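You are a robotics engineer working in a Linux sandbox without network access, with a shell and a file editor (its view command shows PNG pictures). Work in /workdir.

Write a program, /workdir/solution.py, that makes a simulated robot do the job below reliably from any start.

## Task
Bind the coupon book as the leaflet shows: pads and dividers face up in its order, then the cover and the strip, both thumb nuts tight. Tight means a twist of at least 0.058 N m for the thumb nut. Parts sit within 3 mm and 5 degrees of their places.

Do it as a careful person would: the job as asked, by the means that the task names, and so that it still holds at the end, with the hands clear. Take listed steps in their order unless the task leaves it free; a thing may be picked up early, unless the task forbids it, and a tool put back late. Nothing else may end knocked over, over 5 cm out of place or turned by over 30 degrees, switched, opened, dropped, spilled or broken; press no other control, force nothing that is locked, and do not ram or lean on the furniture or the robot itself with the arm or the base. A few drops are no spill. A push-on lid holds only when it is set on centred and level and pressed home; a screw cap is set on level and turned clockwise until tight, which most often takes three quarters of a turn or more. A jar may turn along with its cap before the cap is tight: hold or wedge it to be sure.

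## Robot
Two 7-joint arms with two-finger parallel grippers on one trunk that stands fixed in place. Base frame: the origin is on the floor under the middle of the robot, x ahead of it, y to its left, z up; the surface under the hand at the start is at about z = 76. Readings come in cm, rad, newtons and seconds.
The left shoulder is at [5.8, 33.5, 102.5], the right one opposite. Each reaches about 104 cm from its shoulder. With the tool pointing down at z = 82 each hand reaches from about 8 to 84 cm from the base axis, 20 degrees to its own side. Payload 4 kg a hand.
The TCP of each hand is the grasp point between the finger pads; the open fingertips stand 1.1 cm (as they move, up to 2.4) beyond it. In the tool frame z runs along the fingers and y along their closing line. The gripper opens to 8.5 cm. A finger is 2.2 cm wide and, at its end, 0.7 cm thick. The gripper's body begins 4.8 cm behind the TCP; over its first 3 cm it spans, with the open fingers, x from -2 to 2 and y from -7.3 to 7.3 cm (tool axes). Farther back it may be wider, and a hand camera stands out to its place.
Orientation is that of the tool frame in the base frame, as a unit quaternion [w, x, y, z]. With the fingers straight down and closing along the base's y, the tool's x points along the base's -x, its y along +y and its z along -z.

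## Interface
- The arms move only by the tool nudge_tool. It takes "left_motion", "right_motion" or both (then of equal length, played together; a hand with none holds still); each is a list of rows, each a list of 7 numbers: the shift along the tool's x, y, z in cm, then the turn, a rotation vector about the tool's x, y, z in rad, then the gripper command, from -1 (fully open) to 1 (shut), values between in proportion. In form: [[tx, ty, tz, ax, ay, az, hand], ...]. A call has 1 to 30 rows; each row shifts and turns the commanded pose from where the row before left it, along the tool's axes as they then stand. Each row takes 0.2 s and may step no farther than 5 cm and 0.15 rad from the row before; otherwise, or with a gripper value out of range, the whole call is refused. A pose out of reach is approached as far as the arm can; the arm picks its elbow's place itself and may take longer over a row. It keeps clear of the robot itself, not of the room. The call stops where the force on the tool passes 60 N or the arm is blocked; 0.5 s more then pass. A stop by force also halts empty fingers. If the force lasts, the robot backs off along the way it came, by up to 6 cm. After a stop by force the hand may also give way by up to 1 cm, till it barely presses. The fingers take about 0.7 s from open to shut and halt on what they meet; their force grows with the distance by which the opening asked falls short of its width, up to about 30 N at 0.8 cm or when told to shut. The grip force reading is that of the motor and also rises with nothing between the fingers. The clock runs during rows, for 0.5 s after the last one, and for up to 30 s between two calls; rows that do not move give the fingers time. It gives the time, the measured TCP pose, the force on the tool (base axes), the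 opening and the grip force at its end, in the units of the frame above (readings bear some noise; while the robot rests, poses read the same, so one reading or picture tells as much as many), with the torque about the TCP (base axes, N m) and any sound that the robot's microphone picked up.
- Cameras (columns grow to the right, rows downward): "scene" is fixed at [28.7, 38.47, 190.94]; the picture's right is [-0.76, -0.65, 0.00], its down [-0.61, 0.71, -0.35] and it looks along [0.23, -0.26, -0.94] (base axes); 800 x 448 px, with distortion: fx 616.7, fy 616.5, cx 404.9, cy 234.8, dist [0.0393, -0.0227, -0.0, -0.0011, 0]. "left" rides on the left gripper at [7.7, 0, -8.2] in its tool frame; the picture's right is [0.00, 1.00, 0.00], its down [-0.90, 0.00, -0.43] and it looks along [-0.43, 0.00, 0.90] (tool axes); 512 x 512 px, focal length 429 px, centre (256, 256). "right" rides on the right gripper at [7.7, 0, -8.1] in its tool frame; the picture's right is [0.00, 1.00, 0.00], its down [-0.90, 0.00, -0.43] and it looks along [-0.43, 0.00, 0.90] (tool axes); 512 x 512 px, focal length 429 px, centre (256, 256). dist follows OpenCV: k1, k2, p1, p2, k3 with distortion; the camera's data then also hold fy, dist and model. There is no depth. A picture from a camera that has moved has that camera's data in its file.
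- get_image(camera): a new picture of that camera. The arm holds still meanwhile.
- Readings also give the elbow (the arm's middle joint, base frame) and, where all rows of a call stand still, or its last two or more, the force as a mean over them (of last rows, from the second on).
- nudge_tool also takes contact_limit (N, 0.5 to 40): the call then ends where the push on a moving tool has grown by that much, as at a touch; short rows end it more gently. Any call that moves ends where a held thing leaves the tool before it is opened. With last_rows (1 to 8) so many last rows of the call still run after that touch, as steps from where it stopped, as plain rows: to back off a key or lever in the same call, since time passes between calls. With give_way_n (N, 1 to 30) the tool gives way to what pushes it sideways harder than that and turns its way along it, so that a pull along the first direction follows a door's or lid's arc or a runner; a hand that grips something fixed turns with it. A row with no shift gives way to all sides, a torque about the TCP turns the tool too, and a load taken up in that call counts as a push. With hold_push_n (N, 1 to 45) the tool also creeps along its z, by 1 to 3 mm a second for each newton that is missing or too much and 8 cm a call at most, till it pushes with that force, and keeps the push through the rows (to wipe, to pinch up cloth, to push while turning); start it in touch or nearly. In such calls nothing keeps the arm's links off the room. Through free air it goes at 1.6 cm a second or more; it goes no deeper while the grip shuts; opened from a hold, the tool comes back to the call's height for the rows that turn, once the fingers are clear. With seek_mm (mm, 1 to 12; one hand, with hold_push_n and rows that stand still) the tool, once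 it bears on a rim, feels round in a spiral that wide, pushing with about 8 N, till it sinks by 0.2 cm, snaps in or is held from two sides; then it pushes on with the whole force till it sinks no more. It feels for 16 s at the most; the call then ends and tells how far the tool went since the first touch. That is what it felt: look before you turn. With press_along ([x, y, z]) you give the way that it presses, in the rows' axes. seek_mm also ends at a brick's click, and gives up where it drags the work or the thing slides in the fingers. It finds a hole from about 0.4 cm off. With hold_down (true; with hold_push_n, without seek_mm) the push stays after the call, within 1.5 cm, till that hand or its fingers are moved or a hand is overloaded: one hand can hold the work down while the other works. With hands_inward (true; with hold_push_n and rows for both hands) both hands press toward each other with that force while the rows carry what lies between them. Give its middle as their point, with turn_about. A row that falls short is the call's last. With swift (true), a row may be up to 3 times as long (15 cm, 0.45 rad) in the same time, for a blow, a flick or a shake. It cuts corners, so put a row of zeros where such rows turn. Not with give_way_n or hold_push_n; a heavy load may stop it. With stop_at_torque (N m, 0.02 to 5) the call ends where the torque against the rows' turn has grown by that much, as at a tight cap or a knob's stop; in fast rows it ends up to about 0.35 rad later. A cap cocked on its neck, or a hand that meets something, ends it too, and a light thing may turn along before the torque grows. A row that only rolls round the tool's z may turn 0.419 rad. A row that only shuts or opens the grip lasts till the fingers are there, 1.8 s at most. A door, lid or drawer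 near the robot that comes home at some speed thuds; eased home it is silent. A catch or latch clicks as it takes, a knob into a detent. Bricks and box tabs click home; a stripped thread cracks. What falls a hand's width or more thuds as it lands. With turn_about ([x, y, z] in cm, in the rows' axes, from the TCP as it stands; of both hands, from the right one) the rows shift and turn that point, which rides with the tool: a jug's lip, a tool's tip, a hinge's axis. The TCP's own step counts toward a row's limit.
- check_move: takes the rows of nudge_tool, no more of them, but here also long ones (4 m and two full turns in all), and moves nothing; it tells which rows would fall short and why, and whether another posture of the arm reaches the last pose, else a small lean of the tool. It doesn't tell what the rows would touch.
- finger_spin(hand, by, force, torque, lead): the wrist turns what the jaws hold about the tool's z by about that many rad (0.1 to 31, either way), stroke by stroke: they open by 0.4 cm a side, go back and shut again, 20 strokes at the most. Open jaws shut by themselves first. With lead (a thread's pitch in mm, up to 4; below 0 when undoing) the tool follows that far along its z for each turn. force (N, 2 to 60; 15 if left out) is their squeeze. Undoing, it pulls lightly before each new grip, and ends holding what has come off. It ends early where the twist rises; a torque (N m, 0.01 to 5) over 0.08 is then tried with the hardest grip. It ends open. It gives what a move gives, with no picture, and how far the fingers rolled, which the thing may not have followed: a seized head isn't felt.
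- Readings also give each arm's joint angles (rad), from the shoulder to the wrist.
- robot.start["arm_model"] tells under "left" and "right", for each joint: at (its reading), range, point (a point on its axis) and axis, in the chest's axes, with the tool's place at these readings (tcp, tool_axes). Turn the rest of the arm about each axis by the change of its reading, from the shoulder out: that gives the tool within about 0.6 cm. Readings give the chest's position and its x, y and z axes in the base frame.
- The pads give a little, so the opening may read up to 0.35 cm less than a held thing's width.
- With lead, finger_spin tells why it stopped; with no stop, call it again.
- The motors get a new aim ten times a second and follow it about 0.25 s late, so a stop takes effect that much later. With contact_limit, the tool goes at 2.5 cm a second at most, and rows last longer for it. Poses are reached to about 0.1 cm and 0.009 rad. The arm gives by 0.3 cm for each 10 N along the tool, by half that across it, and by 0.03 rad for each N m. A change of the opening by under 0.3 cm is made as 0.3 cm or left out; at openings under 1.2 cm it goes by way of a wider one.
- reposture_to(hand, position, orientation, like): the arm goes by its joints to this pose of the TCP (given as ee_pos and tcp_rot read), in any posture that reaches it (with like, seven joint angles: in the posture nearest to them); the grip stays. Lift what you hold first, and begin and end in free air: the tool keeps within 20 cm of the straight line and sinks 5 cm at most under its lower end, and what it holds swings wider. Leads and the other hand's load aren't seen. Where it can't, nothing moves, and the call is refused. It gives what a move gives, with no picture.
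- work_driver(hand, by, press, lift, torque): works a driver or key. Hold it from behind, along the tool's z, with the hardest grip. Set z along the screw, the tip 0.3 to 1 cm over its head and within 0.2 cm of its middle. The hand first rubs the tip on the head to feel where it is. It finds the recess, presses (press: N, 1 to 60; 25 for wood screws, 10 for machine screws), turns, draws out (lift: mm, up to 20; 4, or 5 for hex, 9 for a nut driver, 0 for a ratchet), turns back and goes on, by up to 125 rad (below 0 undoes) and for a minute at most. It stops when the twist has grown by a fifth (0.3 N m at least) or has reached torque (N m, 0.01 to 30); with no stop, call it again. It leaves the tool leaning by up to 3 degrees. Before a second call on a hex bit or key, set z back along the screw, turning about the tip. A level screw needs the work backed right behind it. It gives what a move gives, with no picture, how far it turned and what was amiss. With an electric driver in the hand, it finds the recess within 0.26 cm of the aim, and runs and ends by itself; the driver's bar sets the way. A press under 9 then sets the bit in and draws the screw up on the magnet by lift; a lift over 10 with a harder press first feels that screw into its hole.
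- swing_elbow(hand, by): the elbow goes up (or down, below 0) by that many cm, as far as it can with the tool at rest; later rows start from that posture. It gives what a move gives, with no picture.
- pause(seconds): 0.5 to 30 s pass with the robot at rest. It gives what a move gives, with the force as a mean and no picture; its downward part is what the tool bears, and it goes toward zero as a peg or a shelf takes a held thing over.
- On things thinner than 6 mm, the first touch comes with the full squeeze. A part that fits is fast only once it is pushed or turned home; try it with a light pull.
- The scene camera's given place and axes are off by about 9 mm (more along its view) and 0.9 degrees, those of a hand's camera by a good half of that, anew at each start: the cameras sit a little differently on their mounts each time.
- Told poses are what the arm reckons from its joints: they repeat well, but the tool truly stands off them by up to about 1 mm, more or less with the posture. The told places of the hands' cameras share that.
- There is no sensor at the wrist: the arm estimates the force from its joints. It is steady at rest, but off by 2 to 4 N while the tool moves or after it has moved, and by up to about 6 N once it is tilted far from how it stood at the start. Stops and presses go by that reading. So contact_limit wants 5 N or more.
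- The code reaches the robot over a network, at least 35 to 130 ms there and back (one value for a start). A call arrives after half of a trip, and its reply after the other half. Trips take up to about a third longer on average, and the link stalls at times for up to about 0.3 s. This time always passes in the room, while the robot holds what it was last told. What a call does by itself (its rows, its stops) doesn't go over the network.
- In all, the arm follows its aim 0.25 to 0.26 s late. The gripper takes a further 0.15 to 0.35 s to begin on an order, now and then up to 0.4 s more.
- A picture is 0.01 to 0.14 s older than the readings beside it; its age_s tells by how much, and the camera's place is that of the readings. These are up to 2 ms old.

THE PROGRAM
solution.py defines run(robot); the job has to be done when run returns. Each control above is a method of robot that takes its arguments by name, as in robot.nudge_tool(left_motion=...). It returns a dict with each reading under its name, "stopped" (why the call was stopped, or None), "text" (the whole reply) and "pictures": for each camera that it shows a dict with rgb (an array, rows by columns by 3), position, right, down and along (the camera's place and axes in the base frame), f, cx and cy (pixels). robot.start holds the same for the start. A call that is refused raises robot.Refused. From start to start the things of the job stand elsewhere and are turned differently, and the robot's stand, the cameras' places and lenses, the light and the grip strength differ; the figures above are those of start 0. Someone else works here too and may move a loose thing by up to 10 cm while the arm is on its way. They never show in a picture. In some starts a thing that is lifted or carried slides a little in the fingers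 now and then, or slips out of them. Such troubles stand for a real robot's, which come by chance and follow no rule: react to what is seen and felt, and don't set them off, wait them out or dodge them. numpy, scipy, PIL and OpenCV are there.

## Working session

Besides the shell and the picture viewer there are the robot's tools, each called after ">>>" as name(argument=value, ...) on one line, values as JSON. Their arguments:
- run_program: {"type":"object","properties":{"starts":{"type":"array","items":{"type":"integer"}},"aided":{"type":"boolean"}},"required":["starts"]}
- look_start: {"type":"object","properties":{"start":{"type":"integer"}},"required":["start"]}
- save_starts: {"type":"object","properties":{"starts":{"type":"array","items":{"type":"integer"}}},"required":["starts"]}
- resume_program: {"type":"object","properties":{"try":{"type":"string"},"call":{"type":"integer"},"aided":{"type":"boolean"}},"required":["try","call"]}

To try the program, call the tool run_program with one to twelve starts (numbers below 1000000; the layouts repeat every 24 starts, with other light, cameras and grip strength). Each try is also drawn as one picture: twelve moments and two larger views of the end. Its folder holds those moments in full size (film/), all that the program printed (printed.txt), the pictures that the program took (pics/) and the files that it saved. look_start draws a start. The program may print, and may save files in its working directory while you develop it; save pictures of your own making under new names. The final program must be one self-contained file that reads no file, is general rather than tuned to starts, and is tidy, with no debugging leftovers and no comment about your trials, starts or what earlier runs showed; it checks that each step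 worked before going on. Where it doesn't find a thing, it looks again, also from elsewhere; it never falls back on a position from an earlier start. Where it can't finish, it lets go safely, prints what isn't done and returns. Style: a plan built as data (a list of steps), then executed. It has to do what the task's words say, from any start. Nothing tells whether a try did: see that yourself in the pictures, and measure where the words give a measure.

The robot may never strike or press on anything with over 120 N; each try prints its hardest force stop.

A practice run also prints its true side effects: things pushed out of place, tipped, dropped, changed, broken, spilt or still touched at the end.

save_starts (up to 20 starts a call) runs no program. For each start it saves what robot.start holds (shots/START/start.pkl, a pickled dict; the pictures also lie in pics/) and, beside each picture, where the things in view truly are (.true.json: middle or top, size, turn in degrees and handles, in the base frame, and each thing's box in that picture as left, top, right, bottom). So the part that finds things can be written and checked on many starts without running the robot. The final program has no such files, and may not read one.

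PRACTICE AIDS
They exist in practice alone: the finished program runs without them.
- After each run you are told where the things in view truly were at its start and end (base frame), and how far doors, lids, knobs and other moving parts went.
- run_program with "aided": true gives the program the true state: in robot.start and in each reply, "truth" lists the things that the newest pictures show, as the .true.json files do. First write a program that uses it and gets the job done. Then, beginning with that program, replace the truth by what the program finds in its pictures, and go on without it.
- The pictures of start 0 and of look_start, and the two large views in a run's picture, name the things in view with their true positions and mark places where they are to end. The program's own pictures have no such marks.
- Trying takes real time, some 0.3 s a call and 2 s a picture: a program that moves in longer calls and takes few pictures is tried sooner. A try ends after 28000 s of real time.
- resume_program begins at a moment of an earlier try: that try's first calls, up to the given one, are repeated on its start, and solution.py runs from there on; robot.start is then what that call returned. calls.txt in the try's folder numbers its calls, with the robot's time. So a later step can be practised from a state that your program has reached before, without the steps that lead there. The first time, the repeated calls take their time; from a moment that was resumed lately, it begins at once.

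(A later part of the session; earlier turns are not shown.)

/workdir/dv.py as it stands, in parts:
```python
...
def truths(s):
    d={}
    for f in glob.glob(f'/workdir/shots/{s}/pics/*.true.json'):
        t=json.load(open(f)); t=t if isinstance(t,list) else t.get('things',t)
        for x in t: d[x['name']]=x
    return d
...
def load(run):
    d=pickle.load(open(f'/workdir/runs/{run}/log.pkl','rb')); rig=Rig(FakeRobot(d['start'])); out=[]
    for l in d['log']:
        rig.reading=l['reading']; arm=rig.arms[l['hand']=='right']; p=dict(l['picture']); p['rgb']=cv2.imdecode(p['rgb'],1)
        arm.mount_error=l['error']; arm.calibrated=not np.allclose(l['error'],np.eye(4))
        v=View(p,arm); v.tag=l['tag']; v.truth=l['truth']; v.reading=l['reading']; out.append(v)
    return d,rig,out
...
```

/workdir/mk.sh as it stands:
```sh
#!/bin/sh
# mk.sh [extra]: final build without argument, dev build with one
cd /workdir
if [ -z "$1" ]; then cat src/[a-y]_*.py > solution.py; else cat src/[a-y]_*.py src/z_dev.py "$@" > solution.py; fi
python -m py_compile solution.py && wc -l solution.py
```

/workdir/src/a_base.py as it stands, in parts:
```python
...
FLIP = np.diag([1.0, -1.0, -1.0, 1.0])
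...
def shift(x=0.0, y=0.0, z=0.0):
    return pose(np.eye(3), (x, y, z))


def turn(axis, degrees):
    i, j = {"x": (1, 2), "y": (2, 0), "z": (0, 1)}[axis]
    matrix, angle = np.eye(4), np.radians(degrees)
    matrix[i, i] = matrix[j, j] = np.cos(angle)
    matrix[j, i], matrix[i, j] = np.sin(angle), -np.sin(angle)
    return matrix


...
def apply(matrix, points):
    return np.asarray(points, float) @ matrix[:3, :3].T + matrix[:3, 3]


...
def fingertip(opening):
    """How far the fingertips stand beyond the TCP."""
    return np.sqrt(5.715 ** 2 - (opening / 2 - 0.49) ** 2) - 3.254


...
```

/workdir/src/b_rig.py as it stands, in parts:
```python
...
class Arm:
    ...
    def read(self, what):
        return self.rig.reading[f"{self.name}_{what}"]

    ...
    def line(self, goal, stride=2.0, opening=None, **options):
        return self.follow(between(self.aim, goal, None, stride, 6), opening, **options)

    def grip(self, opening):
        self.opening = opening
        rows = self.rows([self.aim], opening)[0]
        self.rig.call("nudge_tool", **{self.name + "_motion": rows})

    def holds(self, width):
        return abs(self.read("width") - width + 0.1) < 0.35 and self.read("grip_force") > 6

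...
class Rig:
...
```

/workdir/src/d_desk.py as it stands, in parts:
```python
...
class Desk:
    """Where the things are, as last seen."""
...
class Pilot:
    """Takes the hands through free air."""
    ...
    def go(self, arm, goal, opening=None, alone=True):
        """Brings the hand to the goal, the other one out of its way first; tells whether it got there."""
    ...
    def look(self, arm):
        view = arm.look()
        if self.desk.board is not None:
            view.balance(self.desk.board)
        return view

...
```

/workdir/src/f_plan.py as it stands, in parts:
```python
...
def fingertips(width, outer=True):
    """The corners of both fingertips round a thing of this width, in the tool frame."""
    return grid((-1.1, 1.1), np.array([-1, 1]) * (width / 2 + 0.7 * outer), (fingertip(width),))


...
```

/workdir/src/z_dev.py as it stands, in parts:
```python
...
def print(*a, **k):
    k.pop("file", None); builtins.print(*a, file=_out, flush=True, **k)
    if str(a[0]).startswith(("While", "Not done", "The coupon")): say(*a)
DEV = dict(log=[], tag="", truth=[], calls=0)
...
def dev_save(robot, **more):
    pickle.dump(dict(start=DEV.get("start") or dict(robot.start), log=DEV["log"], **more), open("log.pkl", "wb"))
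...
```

```bash
cd /workdir; for r in 011 012 013 014 015 016 020; do echo $r: $(ls runs/${r}_start14); done; wc -l runs/01[0-6]_start14/calls.txt; tail -3 runs/010_start14/calls.txt; cat runs/016_start14/printed.txt | cut -c1-220 | head -70; cat tmp/x_pinch.py; cat dv.py | head -60
```

```text
011: calls.txt film film.png log.pkl pics printed.txt solution.py
012: calls.txt film film.png log.pkl pics printed.txt solution.py
013: calls.txt film film.png log.pkl pics printed.txt solution.py
014: calls.txt film film.png log.pkl pics printed.txt solution.py
015: D.pkl calls.txt film film.png log.pkl pics printed.txt solution.py
016: calls.txt film film.png log.pkl pics printed.txt solution.py
020: calls.txt film film.png log.pkl pics printed.txt solution.py
  157 runs/010_start14/calls.txt
  182 runs/011_start14/calls.txt
  187 runs/012_start14/calls.txt
  176 runs/013_start14/calls.txt
  205 runs/014_start14/calls.txt
  463 runs/015_start14/calls.txt
 1018 runs/016_start14/calls.txt
 2388 total
155 231.0 s nudge_tool
156 232.2 s nudge_tool
157 232.2 s get_image
move l [46.3  44.93 83.81] err [0.   0.01 0.06] rot [0. 0. 0.] F [-1.6, 1.0, -0.3] M [-0.09, -0.06, 0.19] w 2.4 0.0 stop None q [ 0.53  1.1   1.54  1.93 -1.13  1.38 -2.32]  t 552.7
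0 0 mean 0.104 sd 0.113 29.2 [46.27, 44.98, 83.81] -1.738 None 573.3 []
   TRUTH [('thumb nut', [46.3, 44.8, 81.7], 2.0, 0, [81.1, 82.3]), ('back cover', [44.5, 40.9, 79.3], -91.0, 0, [76.6, 82.0])]
0 1 mean 0.077 sd 0.077 28.8 [46.3, 44.97, 83.81] -1.182 None 592.9 []
   TRUTH [('thumb nut', [46.3, 44.7, 81.7], -32.0, 0, [81.1, 82.3]), ('back cover', [44.5, 40.8, 79.3], -91.0, 0, [76.6, 82.1])]
0 2 mean 0.092 sd 0.098 28.9 [46.35, 45.04, 83.81] -0.635 None 612.6 []
   TRUTH [('thumb nut', [46.3, 44.7, 81.7], -66.0, 0, [81.1, 82.3]), ('back cover', [44.4, 40.8, 79.3], -91.0, 0, [76.6, 82.1])]
0 3 mean 0.123 sd 0.102 28.3 [46.38, 45.04, 83.8] -0.101 None 632.4 []
   TRUTH [('thumb nut', [46.2, 44.8, 81.7], -99.0, 0, [81.1, 82.3]), ('back cover', [44.4, 40.8, 79.3], -91.0, 0, [76.6, 82.1])]
0 4 mean 0.131 sd 0.114 28.9 [46.32, 45.0, 83.79] 0.414 None 651.9 []
   TRUTH [('thumb nut', [46.1, 44.8, 81.7], -132.0, 0, [81.0, 82.3]), ('back cover', [44.3, 40.8, 79.3], -90.0, 0, [76.6, 82.1])]
0 5 mean 0.175 sd 0.082 28.7 [46.3, 44.97, 83.77] 0.923 None 671.5 []
   TRUTH [('thumb nut', [46.1, 44.9, 81.7], -167.0, 0, [81.0, 82.3]), ('back cover', [44.3, 40.9, 79.3], -90.0, 0, [76.6, 82.0])]
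0 6 mean 0.136 sd 0.093 28.3 [46.31, 44.91, 83.76] 1.419 None 691.0 []
   TRUTH [('thumb nut', [46.2, 44.9, 81.7], 159.0, 0, [81.0, 82.3]), ('back cover', [44.3, 40.9, 79.3], -91.0, 0, [76.6, 82.0])]
1 0 mean 0.152 sd 0.089 29.1 [46.23, 44.95, 83.77] -1.747 None 718.5 []
   TRUTH [('thumb nut', [46.3, 44.8, 81.7], 158.0, 0, [81.0, 82.3]), ('back cover', [44.4, 40.9, 79.3], -92.0, 0, [76.6, 82.0])]
1 1 mean 0.178 sd 0.073 28.7 [46.36, 45.03, 83.78] -1.18 None 738.1 []
   TRUTH [('thumb nut', [46.7, 44.5, 81.7], 156.0, 0, [81.0, 82.3]), ('back cover', [44.6, 40.6, 79.3], -94.0, 0, [76.6, 82.1])]
1 2 mean 0.250 sd 0.082 28.6 [46.34, 45.08, 83.79] -0.637 None 757.6 []
   TRUTH [('thumb nut', [46.4, 44.5, 81.7], 157.0, 0, [81.0, 82.3]), ('back cover', [44.4, 40.6, 79.3], -93.0, 0, [76.6, 82.1])]
1 3 mean 0.267 sd 0.072 28.7 [46.36, 44.93, 83.79] -0.099 None 777.3 []
   TRUTH [('thumb nut', [46.2, 44.6, 81.7], 158.0, 0, [81.0, 82.3]), ('back cover', [44.3, 40.7, 79.3], -92.0, 0, [76.6, 82.0])]
1 4 mean 0.216 sd 0.088 28.8 [46.31, 44.88, 83.78] 0.421 None 796.7 []
   TRUTH [('thumb nut', [46.2, 44.7, 81.7], 158.0, 0, [81.0, 82.3]), ('back cover', [44.3, 40.8, 79.3], -92.0, 0, [76.6, 82.0])]
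1 5 mean 0.177 sd 0.088 29.2 [46.28, 44.88, 83.8] 0.925 None 816.2 []
   TRUTH [('thumb nut', [46.2, 44.7, 81.7], 158.0, 0, [81.0, 82.3]), ('back cover', [44.3, 40.8, 79.3], -92.0, 0, [76.6, 82.0])]
1 6 mean 0.212 sd 0.102 28.5 [46.27, 44.89, 83.79] 1.417 None 835.7 []
   TRUTH [('thumb nut', [46.4, 44.6, 81.7], 157.0, 0, [81.0, 82.3]), ('back cover', [44.4, 40.7, 79.3], -93.0, 0, [76.6, 82.0])]
open mean 0.063 sd 0.083
open mean 0.093 sd 0.102
[46.27, 44.82, 86.89]
0.004 0.36 [46.25, 44.87, 86.8]
0.006 0.54 [46.24, 44.84, 87.7]
0.014 1.26 [46.25, 44.86, 88.65]
0.016 1.44 [46.26, 44.85, 90.47]
single 0.004 0.24 [46.25, 44.86, 90.46]
single 0.014 0.84 [46.24, 44.84, 90.96]
def run(robot):
    rig = Rig(robot); desk = Desk(); pilot = Pilot(rig, desk); arm = rig.arms[0]
    O = shift(48.72, 58.99, 76.6) @ turn("z", -90)
    def rep(tag): print(tag, arm.read("ee_pos"), "F", arm.read("wrist_force"), "w", arm.read("width"), arm.read("grip_force"), rig.reading["stopped"])
    def truth():
        arm.look(); t = [t for t in DEV["truth"] if "teal" in t["name"]][0]; print("   TRUTH", t["centre"], t["yaw"], t["tilt"], t["foot_top_z"])
        return shift(*t["centre"][:2], 76.6) @ turn("z", t["yaw"]) @ shift(-0.6)
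    def hold(h, tilt=0, roll=0):
        T = turn("x", roll) @ turn("z", 180) @ FLIP @ turn("y", tilt) @ shift(z=-fingertip(5.4))
        return shift(z=h - apply(T, fingertips(5.4))[:, 2].min()) @ T
    P = O @ shift(0, -8.7); pilot.go(arm, P @ hold(8), 6.4, alone=False); arm.line(P @ hold(0.5)); arm.grip(4.5); arm.line(P @ hold(3)); 
    Q = O @ shift(19, -16); arm.line(Q @ hold(3)); arm.line(Q @ hold(0.1)); arm.grip(6.0); arm.line(Q @ hold(3)); P = truth()
    for h, tilt, opening, shut in ((0.08, 0, 6.0, 4.5), (0.03, 0, 6.0, 4.5), (-0.03, 0, 6.0, 4.5), (-0.1, 0, 6.0, 4.5), (-0.2, 0, 6.0, 4.5), (-0.1, 0, 6.0, 0), (-0.05, 30, 6.0, 4.5), (-0.05, -15, 6.0, 4.5)):
        print("ATTEMPT", h, tilt, opening, shut)
        arm.line(P @ hold(1.5, tilt), opening=opening); arm.line(P @ hold(h, tilt), 0.3); rep(" down"); arm.grip(shut); rep(" shut")
        arm.line(P @ hold(3, tilt), 0.5); rep(" up"); ok = arm.holds(5.4); truth()
        if ok: arm.line(Q @ hold(3, tilt)); arm.line(Q @ hold(0.1, tilt), 0.5); arm.grip(6.0); arm.line(Q @ hold(3, tilt))
        else: arm.grip(6.0)
        P = truth()
    dev_save(robot)
import pickle,json,glob,sys,time,types,numpy as np
np.set_printoptions(precision=2,suppress=True,linewidth=200)
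exec(''.join(open(f).read() for f in sorted(glob.glob('/workdir/src/[a-y]_*.py'))))
class FakeRobot:
    def __init__(s,start): s.start=start
def start_views(st):
    rig=Rig(FakeRobot(st)); return rig,[View(st['pictures']['scene'])]+[View(st['pictures'][a.name],a) for a in rig.arms]
def draw(view,items,scale=1):
    im=np.clip(view.image,0,255).astype('u1')[:,:,::-1].copy(); im[view.clear==0]//=2
    im=cv2.resize(im,None,fx=scale,fy=scale,interpolation=cv2.INTER_CUBIC)
    for shape,P,col in items:
        e=shape(apply(invert(P),view.camera[:3,3]))
        for p in view.project(apply(P,e[:,:3])): cv2.circle(im,tuple((((p+.5)*scale-.5)*16).astype(int).tolist()),14,col,-1,cv2.LINE_AA,4)
    return im
def sheet(ims,cols,s=1):
    ims=[cv2.resize(i,None,fx=s,fy=s,interpolation=cv2.INTER_AREA) if s!=1 else i for i in ims]
    H=max(i.shape[0] for i in ims);W=max(i.shape[1] for i in ims); out=np.zeros((H*-(-len(ims)//cols),W*cols,3),'u1')
    for k,i in enumerate(ims): out[k//cols*H:k//cols*H+i.shape[0],k%cols*W:k%cols*W+i.shape[1]]=i
    cv2.imwrite('/workdir/tmp/a.png',out)
def truths(s):
    d={}
    for f in glob.glob(f'/workdir/shots/{s}/pics/*.true.json'):
        t=json.load(open(f)); t=t if isinstance(t,list) else t.get('things',t)
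        for x in t: d[x['name']]=x
    return d
def true_board(s):
    t=truths(s)['binding strip']; return shift(*t['centre'][:2],76.6)@turn('z',t['yaw'])@shift(18,-9.2)
def load(run):
    d=pickle.load(open(f'/workdir/runs/{run}/log.pkl','rb')); rig=Rig(FakeRobot(d['start'])); out=[]
    for l in d['log']:
        rig.reading=l['reading']; arm=rig.arms[l['hand']=='right']; p=dict(l['picture']); p['rgb']=cv2.imdecode(p['rgb'],1)
        arm.mount_error=l['error']; arm.calibrated=not np.allclose(l['error'],np.eye(4))
        v=View(p,arm); v.tag=l['tag']; v.truth=l['truth']; v.reading=l['reading']; out.append(v)
    return d,rig,out
def tpose(truth,name):
    for t in truth:
        if all(w in t['name'] for w in name.split()):
            part=[p for p in PARTS if p.name==name][0]
            return shift(*t['centre'][:2],t['foot_top_z'][0])@turn('z',t['yaw'])@shift(-part.tab/2)
class FakePilot:
    def __init__(s,vs,desk): s.vs=list(vs); s.desk=desk
    def look_at(s,arm,*a,**k):
        v=s.vs.pop(0); assert v.arm is arm; v.balance(s.desk.board); return v
def replay(run):
    d,rig,vs=load(run); desk=Desk(); desk.board=d['first']
    for a in rig.arms: a.mount_error=np.eye(4); a.calibrated=False
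    return d,rig,vs,desk,Scout(rig,desk,FakePilot(vs,desk))
def report(desk,T):
    o=[]
    for p in PARTS:
        P=tpose(T,p.name)
        if p not in desk.places: o.append(p.name[:5]+' MISSING'); continue
        if P is None: continue
        L=invert(P)@desk.places[p]; o.append(f"{p.name[:3]} {L[0,3]:.2f},{L[1,3]:.2f},{L[2,3]:.2f},{heading(L):.1f}")
    return ' | '.join(o)
```

```bash
cd /workdir; for r in 011 015 016 020; do echo "#### $r"; sed -n '/^def run/,$p' runs/${r}_start14/solution.py | tail -48 | cut -c1-260; done
```

```text
#### 011
def run(robot):
    x=X(robot); h='left'; x.grip[h]=G(2.5)
    x.last=robot.nudge_tool(left_motion=[[0]*6+[G(2.5)]])
    o=np.array([48.72,58.99,0]); B=frame(-90)
    W=lambda u,v,z: o+B@np.array([u,v,z])
    R=tool(B,180); t=tip(1.6)
    N=np.array([34.7,40.9,0])
    x.move(h,N+[0,0,87],R,grip=G(3)); tr(x,h,'look')
    x.move(h,N+[0,0,81.5],R); tr(x,h,'look')
    x.move(h,N+[0,0,76.95+t],R,step=.5,contact_limit=8); x.hand(h,1.0); tr(x,h,'grip')
    x.move(h,N+[0,0,83.5+t],R,step=2); tr(x,h,'held')
    P=np.array([46.3,44.95,0])
    x.move(h,P+[0,0,83+t],R,step=2); tr(x,h,'over')
    x.move(h,P+[0,0,82.6+t],R,step=.2)
    x.move(h,P+[0,0,81.4+t],R,step=.1,contact_limit=6); tr(x,h,'touch')
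    x.last=robot.nudge_tool(left_motion=[[0]*6+[x.grip[h]]]*3,hold_push_n=8,seek_mm=3); x.rep(h,'seek'); print(x.last['text']); tr(x,h,'seek')
    for k in range(4):
        x.last=robot.finger_spin(hand=h,by=6.3,force=15,lead=0.7,torque=0.07); x.rep(h,'spin'); print(x.last['text']); tr(x,h,'spin')
#### 015
def run(robot):
    x=X(robot); h='left'; g=1.0; go=G(2.4); D=[]
    def nd(rows,**k): x.last=robot.nudge_tool(left_motion=rows,**k); return x.last
    nd([[0]*6+[go]]); nd([[0,0,0,0,0,-.19,go]]*10)
    for k in range(13):
        gg=g if k<11 else go
        nd([[0]*6+[gg]]); m=[]
        for i in range(18):
            L=nd([[0,0,.08*.25/6.283*(k<10),0,0,.25,gg]]); m.append(L['left_moment'][2]); D.append((k,i,L['left_moment'],L['left_wrist_force'],L['left_joint angles'],L['left_ee_pos'],L['left_tcp_rot'],L['left_grip_force']))
        print(k,np.round(m,2),'mean %.3f'%np.mean(m),L['left_grip_force'],L['left_ee_pos'],L['left_joint angles'][6],L['stopped'],L['right_wrist_force'],L['time_s'],[l for l in L['text'].split('\n') if 'sound' in l])
        nd([[0]*6+[go]]); tr(x,h,'st'); nd([[0,0,0,0,0,-.375,go]]*12)
    pickle.dump(D,open('D.pkl','wb'))
#### 016
def run(robot):
    x=X(robot); h='left'; g=1.0; go=G(2.4); D=[]
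    def nd(rows,**k): x.last=robot.nudge_tool(left_motion=rows,**k); return x.last
    nd([[0]*6+[go]]); x.grip[h]=go
    p,R=x.pose(h); x.move(h,[46.3,44.92,83.75],R,step=.3)
    for k in range(2):
        nd([[0]*6+[g]])
        for j in range(7):
            m=[nd([[0,0,0,0,0,.025,g]])['left_moment'][2] for i in range(25)]; L=x.last
            print(k,j,'mean %.3f sd %.3f'%(np.mean(m),np.std(m)),L['left_grip_force'],L['left_ee_pos'],L['left_joint angles'][6],L['stopped'],L['time_s'],[l for l in L['text'].split('\n') if 'sound' in l]); tr(x,h,'st')
        nd([[0]*6+[go]]); nd([[0,0,0,0,0,-.175,go]]*25)
    for j in range(2):
        m=[nd([[0,0,0,0,0,.025,go]])['left_moment'][2] for i in range(25)];print('open mean %.3f sd %.3f'%(np.mean(m),np.std(m)))
    print(nd([[0,0,-3,0,0,0,go]])['left_ee_pos'])
    for d in (.004,.006,.014,.016):
        for k in range(3): L=nd([[0,0,-d,0,0,0,go]]*30)
        print(d,d*90,L['left_ee_pos'])
    for d in (.004,.014):
        for k in range(60): L=nd([[0,0,-d,0,0,0,go]])
        print('single',d,d*60,L['left_ee_pos'])
#### 020
def run(robot):
    x=X(robot); h='left'; g=1.0; go=G(2.4)
    def nd(rows,what=None,**k):
        x.last=robot.nudge_tool(left_motion=rows,**k)
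        if what: rp(x,h,what)
        return x.last
    nd([[0]*6+[go]]); nd([[0,0,0,0,0,-.19,go]]*10)
    for k in range(13):
        p,R=x.pose(h); d=R.T@(np.array([46.3,44.92,81.45+2.35])-p)
        nd([[*d,0,0,0,go]]); nd([[0]*6+[g]])
        nd([[0]*6+[g]]*3,hold_push_n=10)
        nd([[0,0,0,0,0,.25,g]]*18,f'turn{k}',hold_push_n=10)
        nd([[0]*6+[go]]); tr(x,h,'st'); nd([[0,0,-.02,0,0,-.375,go]]*12)
```

```bash
cd /workdir; cut -c1-200 runs/015_start14/printed.txt | head -70
```

```text
0 [ 0.    0.24  0.14 -0.07  0.16 -0.06 -0.02  0.14  0.18  0.12  0.04  0.19  0.2   0.06  0.11  0.03 -0.06  0.2 ] mean 0.089 28.7 [46.31, 44.89, 84.42] 1.075 None [-1.3, -1.7, 9.1] 281.4 []
   TRUTH [('thumb nut', [46.3, 44.9, 82.1], -117.0, 0, [81.5, 82.8]), ('back cover', [44.5, 40.9, 79.3], -90.0, 0, [76.6, 82.0])]
1 [ 0.18 -0.01  0.13  0.15 -0.13  0.31  0.08 -0.01  0.24  0.05  0.17  0.02  0.1   0.2   0.17  0.12  0.11  0.13] mean 0.112 29.3 [46.28, 44.88, 84.39] 1.169 None [-0.8, -0.6, 10.3] 304.6 []
   TRUTH [('thumb nut', [46.2, 45.0, 82.1], -15.0, 0, [81.5, 82.7]), ('back cover', [44.4, 41.0, 79.3], -90.0, 0, [76.6, 82.0])]
2 [ 0.08  0.12  0.08  0.07  0.04  0.02 -0.1   0.11 -0.07  0.28 -0.02 -0.08  0.05  0.08  0.11  0.09  0.15  0.27] mean 0.071 28.5 [46.25, 44.93, 84.42] 1.161 None [-0.3, 0.0, 9.2] 327.9 []
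   TRUTH [('thumb nut', [46.2, 44.9, 82.0], 89.0, 0, [81.4, 82.7]), ('back cover', [44.4, 40.9, 79.3], -90.0, 0, [76.6, 82.0])]
3 [ 0.22  0.19  0.07  0.25  0.06  0.16  0.03 -0.07  0.04  0.01  0.1  -0.03  0.05  0.09  0.02  0.23  0.17  0.  ] mean 0.088 28.7 [46.27, 44.9, 84.45] 1.161 None [0.8, 0.1, 9.4] 351.0 []
   TRUTH [('thumb nut', [46.2, 45.0, 82.0], -168.0, 0, [81.3, 82.6]), ('back cover', [44.4, 40.9, 79.3], -90.0, 0, [76.6, 82.0])]
4 [ 0.11 -0.21 -0.01  0.09 -0.04 -0.06  0.02 -0.02  0.1  -0.11  0.16  0.04  0.03  0.07 -0.02  0.11  0.03  0.06] mean 0.019 28.9 [46.31, 44.91, 84.4] 1.154 None [-0.6, -1.2, 9.8] 373.6 []
   TRUTH [('thumb nut', [46.3, 44.9, 81.9], -68.0, 0, [81.3, 82.5]), ('back cover', [44.5, 40.9, 79.3], -90.0, 0, [76.6, 82.0])]
5 [ 0.12  0.11  0.09  0.19  0.09  0.19 -0.12  0.15  0.13 -0.01  0.02 -0.08  0.07  0.22 -0.05  0.1   0.17  0.27] mean 0.092 29.0 [46.29, 44.9, 84.38] 1.157 None [0.0, -1.6, 10.1] 396.3 []
   TRUTH [('thumb nut', [46.2, 44.9, 81.9], 37.0, 0, [81.2, 82.5]), ('back cover', [44.4, 40.9, 79.3], -90.0, 0, [76.6, 82.0])]
6 [ 0.1   0.05  0.02  0.19  0.2  -0.07  0.09  0.05  0.03  0.26 -0.09  0.07  0.14 -0.15  0.13  0.17 -0.01  0.12] mean 0.072 28.5 [46.27, 44.91, 84.4] 1.157 None [0.1, -0.9, 10.3] 418.6 []
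   TRUTH [('thumb nut', [46.2, 44.9, 81.8], 139.0, 0, [81.2, 82.4]), ('back cover', [44.4, 40.9, 79.3], -90.0, 0, [76.6, 82.0])]
7 [ 0.12  0.18 -0.07 -0.06  0.24  0.14  0.1  -0.01 -0.04  0.12 -0.01  0.12  0.03  0.06 -0.02  0.03  0.28  0.03] mean 0.069 19.0 [46.3, 45.0, 84.76] 1.15 None [0.8, 0.0, 9.6] 440.3 []
   TRUTH [('thumb nut', [46.3, 44.9, 81.7], -114.0, 0, [81.1, 82.4]), ('back cover', [44.5, 40.9, 79.3], -90.0, 0, [76.6, 82.0])]
8 [ 0.07  0.25  0.11  0.14  0.22  0.13  0.08  0.14 -0.09 -0.03  0.06  0.01  0.06  0.13  0.11 -0.03  0.03  0.06] mean 0.081 23.5 [46.46, 45.05, 84.79] 1.166 None [0.5, -0.3, 10.0] 462.3 []
   TRUTH [('thumb nut', [46.3, 44.9, 81.7], 62.0, 0, [81.1, 82.3]), ('back cover', [44.5, 40.9, 79.3], -90.0, 0, [76.6, 82.0])]
9 [ 0.06  0.18  0.05  0.13  0.06  0.   -0.08  0.29 -0.02  0.05 -0.14  0.09  0.07  0.12  0.16  0.21  0.   -0.08] mean 0.064 23.5 [46.51, 45.05, 84.79] 1.04 None [0.5, 0.0, 10.0] 483.4 []
   TRUTH [('thumb nut', [46.3, 44.9, 81.7], 41.0, 0, [81.1, 82.3]), ('back cover', [44.5, 40.9, 79.3], -90.0, 0, [76.6, 82.0])]
10 [-0.05  0.13  0.14  0.18 -0.02  0.08  0.18 -0.02  0.07  0.07  0.04 -0.01  0.14  0.11 -0.02 -0.02  0.01  0.06] mean 0.059 23.6 [46.51, 45.03, 84.83] 0.967 None [0.6, 0.2, 10.2] 504.4 []
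   TRUTH [('thumb nut', [46.3, 44.9, 81.7], 38.0, 0, [81.1, 82.3]), ('back cover', [44.5, 40.9, 79.3], -91.0, 0, [76.6, 82.0])]
11 [ 0.01  0.06  0.27  0.09  0.04  0.    0.   -0.02  0.11  0.03  0.06  0.08  0.29 -0.05  0.06 -0.04  0.09  0.24] mean 0.073 0.0 [46.5, 45.01, 84.82] 0.942 None [0.4, 0.0, 10.2] 525.4 []
   TRUTH [('thumb nut', [46.3, 44.9, 81.7], 38.0, 0, [81.1, 82.3]), ('back cover', [44.5, 40.9, 79.3], -91.0, 0, [76.6, 82.0])]
12 [-0.05  0.07  0.03  0.19  0.14  0.11  0.06  0.13  0.16 -0.14  0.13  0.14 -0.01 -0.11  0.13  0.   -0.04  0.09] mean 0.057 0.0 [46.46, 45.05, 84.81] 0.942 None [0.3, 0.2, 10.5] 545.5 []
   TRUTH [('thumb nut', [46.3, 44.9, 81.7], 38.0, 0, [81.1, 82.3]), ('back cover', [44.5, 40.9, 79.3], -91.0, 0, [76.6, 82.0])]
```

```bash
cd /workdir; python - <<'E'
exec(open('dv.py').read())
for s in (8,6): 
    t=truths(s)['binding strip']; print(s,t['centre'],t['yaw'])
E
grep -il -E "buckl|spoil" runs/*/printed.txt; tail -5 runs/021_start4/printed.txt | cut -c1-300
cat > tmp/x_pinch.py <<'E'
def run(robot):
    rig = Rig(robot); desk = Desk(); pilot = Pilot(rig, desk); arm = rig.arms[0]
    t = [t for t in robot.start["truth"] if "strip" in t["name"]][0]
    O = shift(*t["centre"][:2], 76.6) @ turn("z", t["yaw"])
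    def rep(tag): print(tag, arm.read("ee_pos"), "F", arm.read("wrist_force"), "w", arm.read("width"), arm.read("grip_force"), rig.reading["stopped"])
    def truth():
        arm.look(); t = [t for t in DEV["truth"] if "teal" in t["name"]][0]; print("   TRUTH", t["centre"], t["yaw"], t["tilt"], t["foot_top_z"])
        return shift(*t["centre"][:2], 76.6) @ turn("z", t["yaw"]) @ shift(-0.6)
    def hold(h, tilt=0, roll=0):
        T = turn("x", roll) @ turn("z", 180) @ FLIP @ turn("y", tilt) @ shift(z=-fingertip(5.4))
        return shift(z=h - apply(T, fingertips(5.4))[:, 2].min()) @ T
    P = O @ shift(0, -8.7); pilot.go(arm, P @ hold(8), 6.4, alone=False); arm.line(P @ hold(0.5)); arm.grip(4.5); arm.line(P @ hold(3)); 
    Q = O @ shift(18, -16); arm.line(Q @ hold(3)); arm.line(Q @ hold(0.1)); arm.grip(6.0); arm.line(Q @ hold(3)); P = truth()
    for h, tilt, opening, shut in ((0.12, 0, 6.0, 4.5), (0.06, 0, 6.0, 4.5), (0.0, 0, 6.0, 4.5), (-0.06, 0, 6.0, 4.5), (-0.15, 0, 6.0, 4.5), (0.05, 30, 6.0, 4.5), (-0.05, 30, 6.0, 4.5), (-0.15, 30, 6.0, 4.5), (0.03, -15, 6.0, 4.5), (-0.07, -15, 6.0, 4.5)):
        print("ATTEMPT", h, tilt, opening, shut)
        arm.line(P @ hold(1.5, tilt), opening=opening); arm.line(P @ hold(h, tilt), 0.3); rep(" down"); arm.grip(shut); rep(" shut")
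        arm.line(P @ hold(3, tilt), 0.5); rep(" up"); ok = arm.holds(5.4); truth()
        if ok: arm.line(Q @ hold(3, tilt)); arm.line(Q @ hold(0.1, tilt), 0.5); arm.grip(6.0); arm.line(Q @ hold(3, tilt))
        else: arm.grip(6.0)
        P = truth()
    dev_save(robot)
E
./mk.sh tmp/x_pinch.py
```

```text
8 [48.7, 59.0, 77.5] -90.0
6 [48.7, 59.0, 77.5] -90.0
While laying the brown divider on the posts: neither hand can get at the brown divider.
While laying the brown divider on the posts: neither hand can get at the brown divider.
While laying the brown divider on the posts: neither hand can get at the brown divider.
While laying the brown divider on the posts: neither hand can get at the brown divider.
Not done: laying the brown divider on the posts; laying the yellow pad on the posts; laying the red divider on the posts; laying the orange pad on the posts; laying the white divider on the posts; laying the pink pad on the posts; laying the front cover on the posts; laying the binding strip on the 
1744 solution.py
```

>>> run_program(starts=[8], aided=true)

```text
start 8: the program ran to its end; ended at 101 s after 89 calls; force stops 0; side effects: none; picture: runs/024_start8/film.png
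truly, at the start (base frame, cm): blue coupon pad middle [40.0, 23.0, 77.7], turned -90.0 degrees; teal tab divider middle [40.0, 58.4, 77.5], turned -90.0 degrees; green coupon pad middle [48.7, 75.5, 77.7], turned -90.0 degrees; brown tab divider middle [48.7, 5.9, 77.5], turned -90.0 degrees; yellow coupon pad middle [40.0, 6.5, 77.7], turned -90.0 degrees; red tab divider middle [31.3, 74.9, 77.5], turned -90.0 degrees; orange coupon pad middle [31.3, 59.0, 77.7], turned -90.0 degrees; white tab divider middle [48.7, 22.4, 77.5], turned -90.0 degrees; pink coupon pad middle [40.0, 75.5, 77.7], turned -90.0 degrees; floral front cover middle [31.3, 23.0, 77.5], turned -90.0 degrees; binding strip middle [48.7, 59.0, 77.5], turned -90.0 degrees; thumb nut middle [31.2, 31.9, 77.2], turned -76.0 degrees; thumb nut middle [50.5, 41.9, 77.2], turned 140.0 degrees; box lid middle [62.0, 4.0, 85.7], turned -90.0 degrees; long marker cap middle [62.1, 73.2, 77.5], turned 83.0 degrees; back cover middle [44.5, 41.0, 79.3], turned -90.0 degrees
truly, at the end (base frame, cm): blue coupon pad middle [40.0, 23.0, 77.7], turned -90.0 degrees; teal tab divider middle [32.7, 40.4, 76.7], turned -90.0 degrees; green coupon pad middle [48.7, 75.5, 77.7], turned -90.0 degrees; brown tab divider middle [48.7, 5.9, 77.5], turned -90.0 degrees; yellow coupon pad middle [40.0, 6.5, 77.7], turned -90.0 degrees; red tab divider middle [31.3, 74.9, 77.5], turned -90.0 degrees; orange coupon pad middle [31.3, 59.0, 77.7], turned -90.0 degrees; white tab divider middle [48.7, 22.4, 77.5], turned -90.0 degrees; pink coupon pad middle [40.0, 75.5, 77.7], turned -90.0 degrees; floral front cover middle [31.3, 23.0, 77.5], turned -90.0 degrees; binding strip middle [48.7, 59.0, 77.5], turned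 -90.0 degrees; thumb nut middle [31.2, 31.9, 77.2], turned -76.0 degrees; thumb nut middle [50.5, 41.9, 77.2], turned 140.0 degrees; grey work board middle [39.5, 41.0, 76.7], turned -90.0 degrees; back cover middle [44.5, 41.0, 79.3], turned -90.0 degrees; book leaflet middle [62.6, 40.9, 89.3], turned -90.0 degrees
```

```bash
cd /workdir; grep -v "\[pic" runs/024_start8/dev.txt | cut -c1-200
```

```text
   TRUTH [32.8, 40.4, 76.7] -90.0 0 [76.6, 76.8]
ATTEMPT 0.12 0 6.0 4.5
 down [32.83, 41.0, 78.74] F [0.0, -1.4, -2.4] w 6.0 0.1 None
 shut [32.82, 40.99, 78.9] F [0.3, 0.1, 3.3] w 4.48 0.4 None
 up [32.81, 40.98, 81.63] F [0.1, -1.6, -0.3] w 4.48 0.0 None
   TRUTH [32.8, 40.4, 76.7] -90.0 0 [76.6, 76.8]
   TRUTH [32.8, 40.4, 76.7] -90.0 0 [76.6, 76.8]
ATTEMPT 0.06 0 6.0 4.5
 down [32.82, 40.98, 78.65] F [0.6, -0.3, 0.1] w 6.0 0.0 None
 shut [32.87, 40.96, 78.92] F [1.0, 0.7, 6.8] w 4.48 0.5 None
 up [32.87, 41.0, 81.64] F [0.6, -0.7, -1.1] w 4.48 0.1 None
   TRUTH [32.8, 40.4, 76.7] -90.0 0 [76.6, 76.8]
   TRUTH [32.8, 40.4, 76.7] -90.0 0 [76.6, 76.8]
ATTEMPT 0.0 0 6.0 4.5
 down [32.83, 41.0, 78.59] F [0.8, 0.7, -1.2] w 6.0 0.1 None
 shut [32.88, 41.02, 78.92] F [1.0, 0.6, 7.5] w 4.52 1.5 None
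 up [32.8, 40.99, 81.64] F [0.8, 0.0, -1.2] w 4.48 0.0 None
   TRUTH [32.8, 40.4, 76.7] -90.0 0 [76.6, 76.8]
   TRUTH [32.8, 40.4, 76.7] -90.0 0 [76.6, 76.8]
ATTEMPT -0.06 0 6.0 4.5
 down [32.76, 40.98, 78.55] F [-0.6, 0.2, 0.1] w 6.0 0.2 None
 shut [32.91, 41.01, 78.88] F [-1.1, -0.5, 7.2] w 4.56 1.2 None
 up [32.86, 41.0, 81.6] F [1.5, 0.3, -0.6] w 4.52 0.1 None
   TRUTH [32.8, 40.4, 76.7] -90.0 0 [76.6, 76.8]
   TRUTH [32.8, 40.4, 76.7] -90.0 0 [76.6, 76.8]
ATTEMPT -0.15 0 6.0 4.5
 down [32.77, 40.95, 78.5] F [-0.7, 0.0, 0.5] w 6.04 0.1 None
 shut [32.79, 40.99, 78.94] F [-0.9, 1.0, 11.1] w 4.2 4.3 None
   call nudge_tool left 7 [32.81 41.02 80.05] F [-0.5, 2.4, -0.6] w 4.48 0.0 q [-0.4  0.4 -0.1  2.4  0.1  0.3 -1.4] t 51.3 stopped in row 4 (left hand): the held thing left the tool; the commanded pos
 up [32.81, 41.02, 80.05] F [-0.5, 2.4, -0.6] w 4.48 0.0 stopped in row 4 (left hand): the held thing left the tool; the commanded pose is now the measured one
   TRUTH [32.8, 40.4, 76.7] -90.0 0 [76.6, 76.8]
   TRUTH [32.8, 40.4, 76.7] -90.0 0 [76.6, 76.8]
ATTEMPT 0.05 30 6.0 4.5
 down [32.8, 40.04, 78.94] F [-0.1, 1.3, -1.1] w 6.0 0.1 None
 shut [32.78, 40.01, 79.12] F [0.0, 1.7, 3.5] w 4.52 1.0 None
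 up [32.75, 39.94, 81.95] F [1.3, -1.4, -1.3] w 4.48 0.0 None
   TRUTH [33.1, 40.4, 76.7] -89.0 0 [76.6, 76.8]
   TRUTH [33.1, 40.4, 76.7] -89.0 0 [76.6, 76.8]
ATTEMPT -0.05 30 6.0 4.5
 down [33.06, 40.03, 78.87] F [0.7, -0.6, -0.5] w 6.0 0.0 None
 shut [33.05, 40.0, 78.93] F [-0.1, -0.4, 4.9] w 5.36 28.4 None
 up [33.08, 39.99, 81.92] F [-0.1, 2.1, -2.2] w 5.36 28.5 None
   TRUTH [33.1, 40.4, 79.7] -90.0 0 [79.6, 79.8]
   TRUTH [32.7, 40.4, 76.7] -91.0 0 [76.6, 76.8]
ATTEMPT -0.15 30 6.0 4.5
 down [32.69, 39.99, 78.75] F [-2.0, 1.2, 1.0] w 6.04 0.7 None
 shut [32.68, 39.95, 78.93] F [-2.7, -0.3, 4.9] w 5.36 30.5 None
 up [32.65, 39.97, 81.91] F [0.5, 1.0, -1.4] w 5.36 30.4 None
   TRUTH [32.6, 40.4, 79.7] -91.0 0 [79.6, 79.8]
   TRUTH [32.7, 40.5, 76.7] -90.0 0 [76.6, 76.8]
ATTEMPT 0.03 -15 6.0 4.5
 down [32.69, 41.55, 78.88] F [0.5, -1.0, 1.5] w 6.04 0.1 None
 shut [32.7, 41.6, 79.07] F [-1.0, -0.9, 6.2] w 4.56 1.9 None
 up [32.68, 41.63, 81.82] F [0.3, -0.9, -1.0] w 4.52 0.1 None
   TRUTH [33.0, 40.5, 76.7] -90.0 0 [76.6, 76.8]
   TRUTH [33.0, 40.5, 76.7] -90.0 0 [76.6, 76.8]
ATTEMPT -0.07 -15 6.0 4.5
 down [33.06, 41.62, 78.76] F [0.8, -0.3, 1.7] w 6.04 0.1 None
 shut [33.06, 41.65, 78.86] F [-0.4, -0.8, 5.1] w 5.36 28.4 None
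 up [33.05, 41.67, 81.84] F [1.5, -1.2, -0.2] w 5.36 28.7 None
   TRUTH [33.0, 40.5, 79.7] -90.0 0 [79.6, 79.7]
   TRUTH [32.7, 40.4, 76.7] -90.0 0 [76.6, 76.8]
```

```bash
cd /workdir; python - <<'E'
import pickle,numpy as np
for r in ('021_start0','021_start4','021_start9','024_start8','023_start14'):
    d=pickle.load(open(f'runs/{r}/log.pkl','rb'))
    print(r,[(l['reading'][l['hand']+'_width'],l['reading'][l['hand']+'_grip_force']) for l in d['log'] if l['reading'][l['hand']+'_grip_force']>5][:14])
print(np.round(d['start']['arm_model']['left']['range'],2))
E
grep -E "==|grasp|While|left the" runs/021_start0/dev.txt runs/021_start9/dev.txt | cut -d: -f2- | cut -c1-170 | head -60; grep -n "pic" runs/021_start9/dev.txt | tail -12
```

```text
021_start0 [(5.4, 29.4), (5.4, 29.0), (5.4, 29.3), (5.4, 29.4), (5.44, 29.2), (5.44, 29.1)]
021_start4 [(5.4, 39.9), (5.4, 40.5), (5.4, 34.4), (5.4, 33.9), (5.44, 40.2), (5.44, 39.8)]
021_start9 [(5.41, 35.9), (5.41, 36.3)]
024_start8 [(5.36, 28.5), (5.36, 30.4), (5.36, 28.7)]
023_start14 [(0.72, 8.9), (5.4, 24.0)]
[[-3.05  3.05]
 [-2.2   2.2 ]
 [-3.05  3.05]
 [ 0.03  2.53]
 [-3.05  3.05]
 [-2.04  2.04]
 [-3.05  3.05]]
== finding the parts t 0.0
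== calibrating the other camera t 42.8
== laying the blue pad on the posts t 95.7
   grasp right x0.0 s180 t0 r0 o0.30
== laying the teal divider on the posts t 119.0
   grasp left x0.0 s180 t0 r0 o0.30
== laying the green pad on the posts t 148.7
   grasp left x4.5 s-178 t-35 r6 o0.70
   call nudge_tool left 20 [86.22 19.62 88.54] F [-0.6, 1.1, 0.3] w 4.48 0.1 q [ 0.4  1.2  0.2  0.6  0.3  1.  -1.3] t 159.0 stopped in row 4 (left hand): the held thing l
While laying the green pad on the posts: the green pad has left the fingers.
   grasp left x4.4 s-178 t-35 r6 o0.84
== laying the brown divider on the posts t 198.9
   grasp left x0.0 s180 t0 r7 o0.70
While laying the brown divider on the posts: the fingers missed the brown divider.
   grasp left x-0.2 s178 t35 r6 o0.75
While laying the brown divider on the posts: the fingers missed the brown divider.
   grasp left x-4.5 s-1 t24 r6 o0.79
While laying the brown divider on the posts: the fingers missed the brown divider.
While laying the brown divider on the posts: neither hand can get at the brown divider.
While laying the brown divider on the posts: neither hand can get at the brown divider.
While laying the brown divider on the posts: neither hand can get at the brown divider.
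While laying the brown divider on the posts: neither hand can get at the brown divider.
== finding the parts t 0.0
== calibrating the other camera t 47.4
== laying the blue pad on the posts t 91.1
   grasp left x0.0 s0 t0 r0 o0.30
== laying the teal divider on the posts t 124.9
   grasp left x0.0 s180 t0 r0 o0.30
   call nudge_tool left 7 [40.38 37.21 84.56] F [2.0, 1.3, -0.7] w 4.49 0.2 q [ 0.2  0.4  0.4  2.1 -0.3  0.6 -1.1] t 138.5 stopped in row 6 (left hand): the held thing le
While laying the teal divider on the posts: the teal divider has left the fingers.
While laying the teal divider on the posts: neither hand can get at the teal divider.
While laying the teal divider on the posts: neither hand can get at the teal divider.
While laying the teal divider on the posts: neither hand can get at the teal divider.
While laying the teal divider on the posts: neither hand can get at the teal divider.
While laying the teal divider on the posts: neither hand can get at the teal divider.
While laying the teal divider on the posts: neither hand can get at the teal divider.
42:   [pic 20 glances t143.6]
43:   [pic 21 glances t147.1]
46:   [pic 22 glances t165.3]
47:   [pic 23 glances t168.8]
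50:   [pic 24 glances t185.6]
51:   [pic 25 glances t189.1]
54:   [pic 26 glances t206.4]
55:   [pic 27 glances t209.9]
58:   [pic 28 glances t227.1]
59:   [pic 29 glances t230.8]
62:   [pic 30 glances t247.9]
63:   [pic 31 glances t251.4]
```

```bash
cd /workdir; ls runs/011_start14/pics | tail -20 | tr '\n' ' '; python - <<'E'
import glob,cv2,numpy as np
fs=sorted(glob.glob('runs/011_start14/pics/*left.png'))[-9:]; gs=sorted(glob.glob('runs/016_start14/pics/*left.png'))[-2:]
ims=[cv2.imread(f) for f in [fs[0],fs[2],fs[3],fs[4],fs[8],gs[0]]]
cv2.imwrite('tmp/a.png',np.vstack([np.hstack(ims[:3]),np.hstack(ims[3:])]))
E
```

```text
194_left.json 194_left.png 197_left.json 197_left.png 199_left.json 199_left.png 201_left.json 201_left.png 205_left.json 205_left.png 208_left.json 208_left.png 211_left.json 211_left.png 214_left.json 214_left.png 217_left.json 217_left.png 220_left.json 220_left.png 
```

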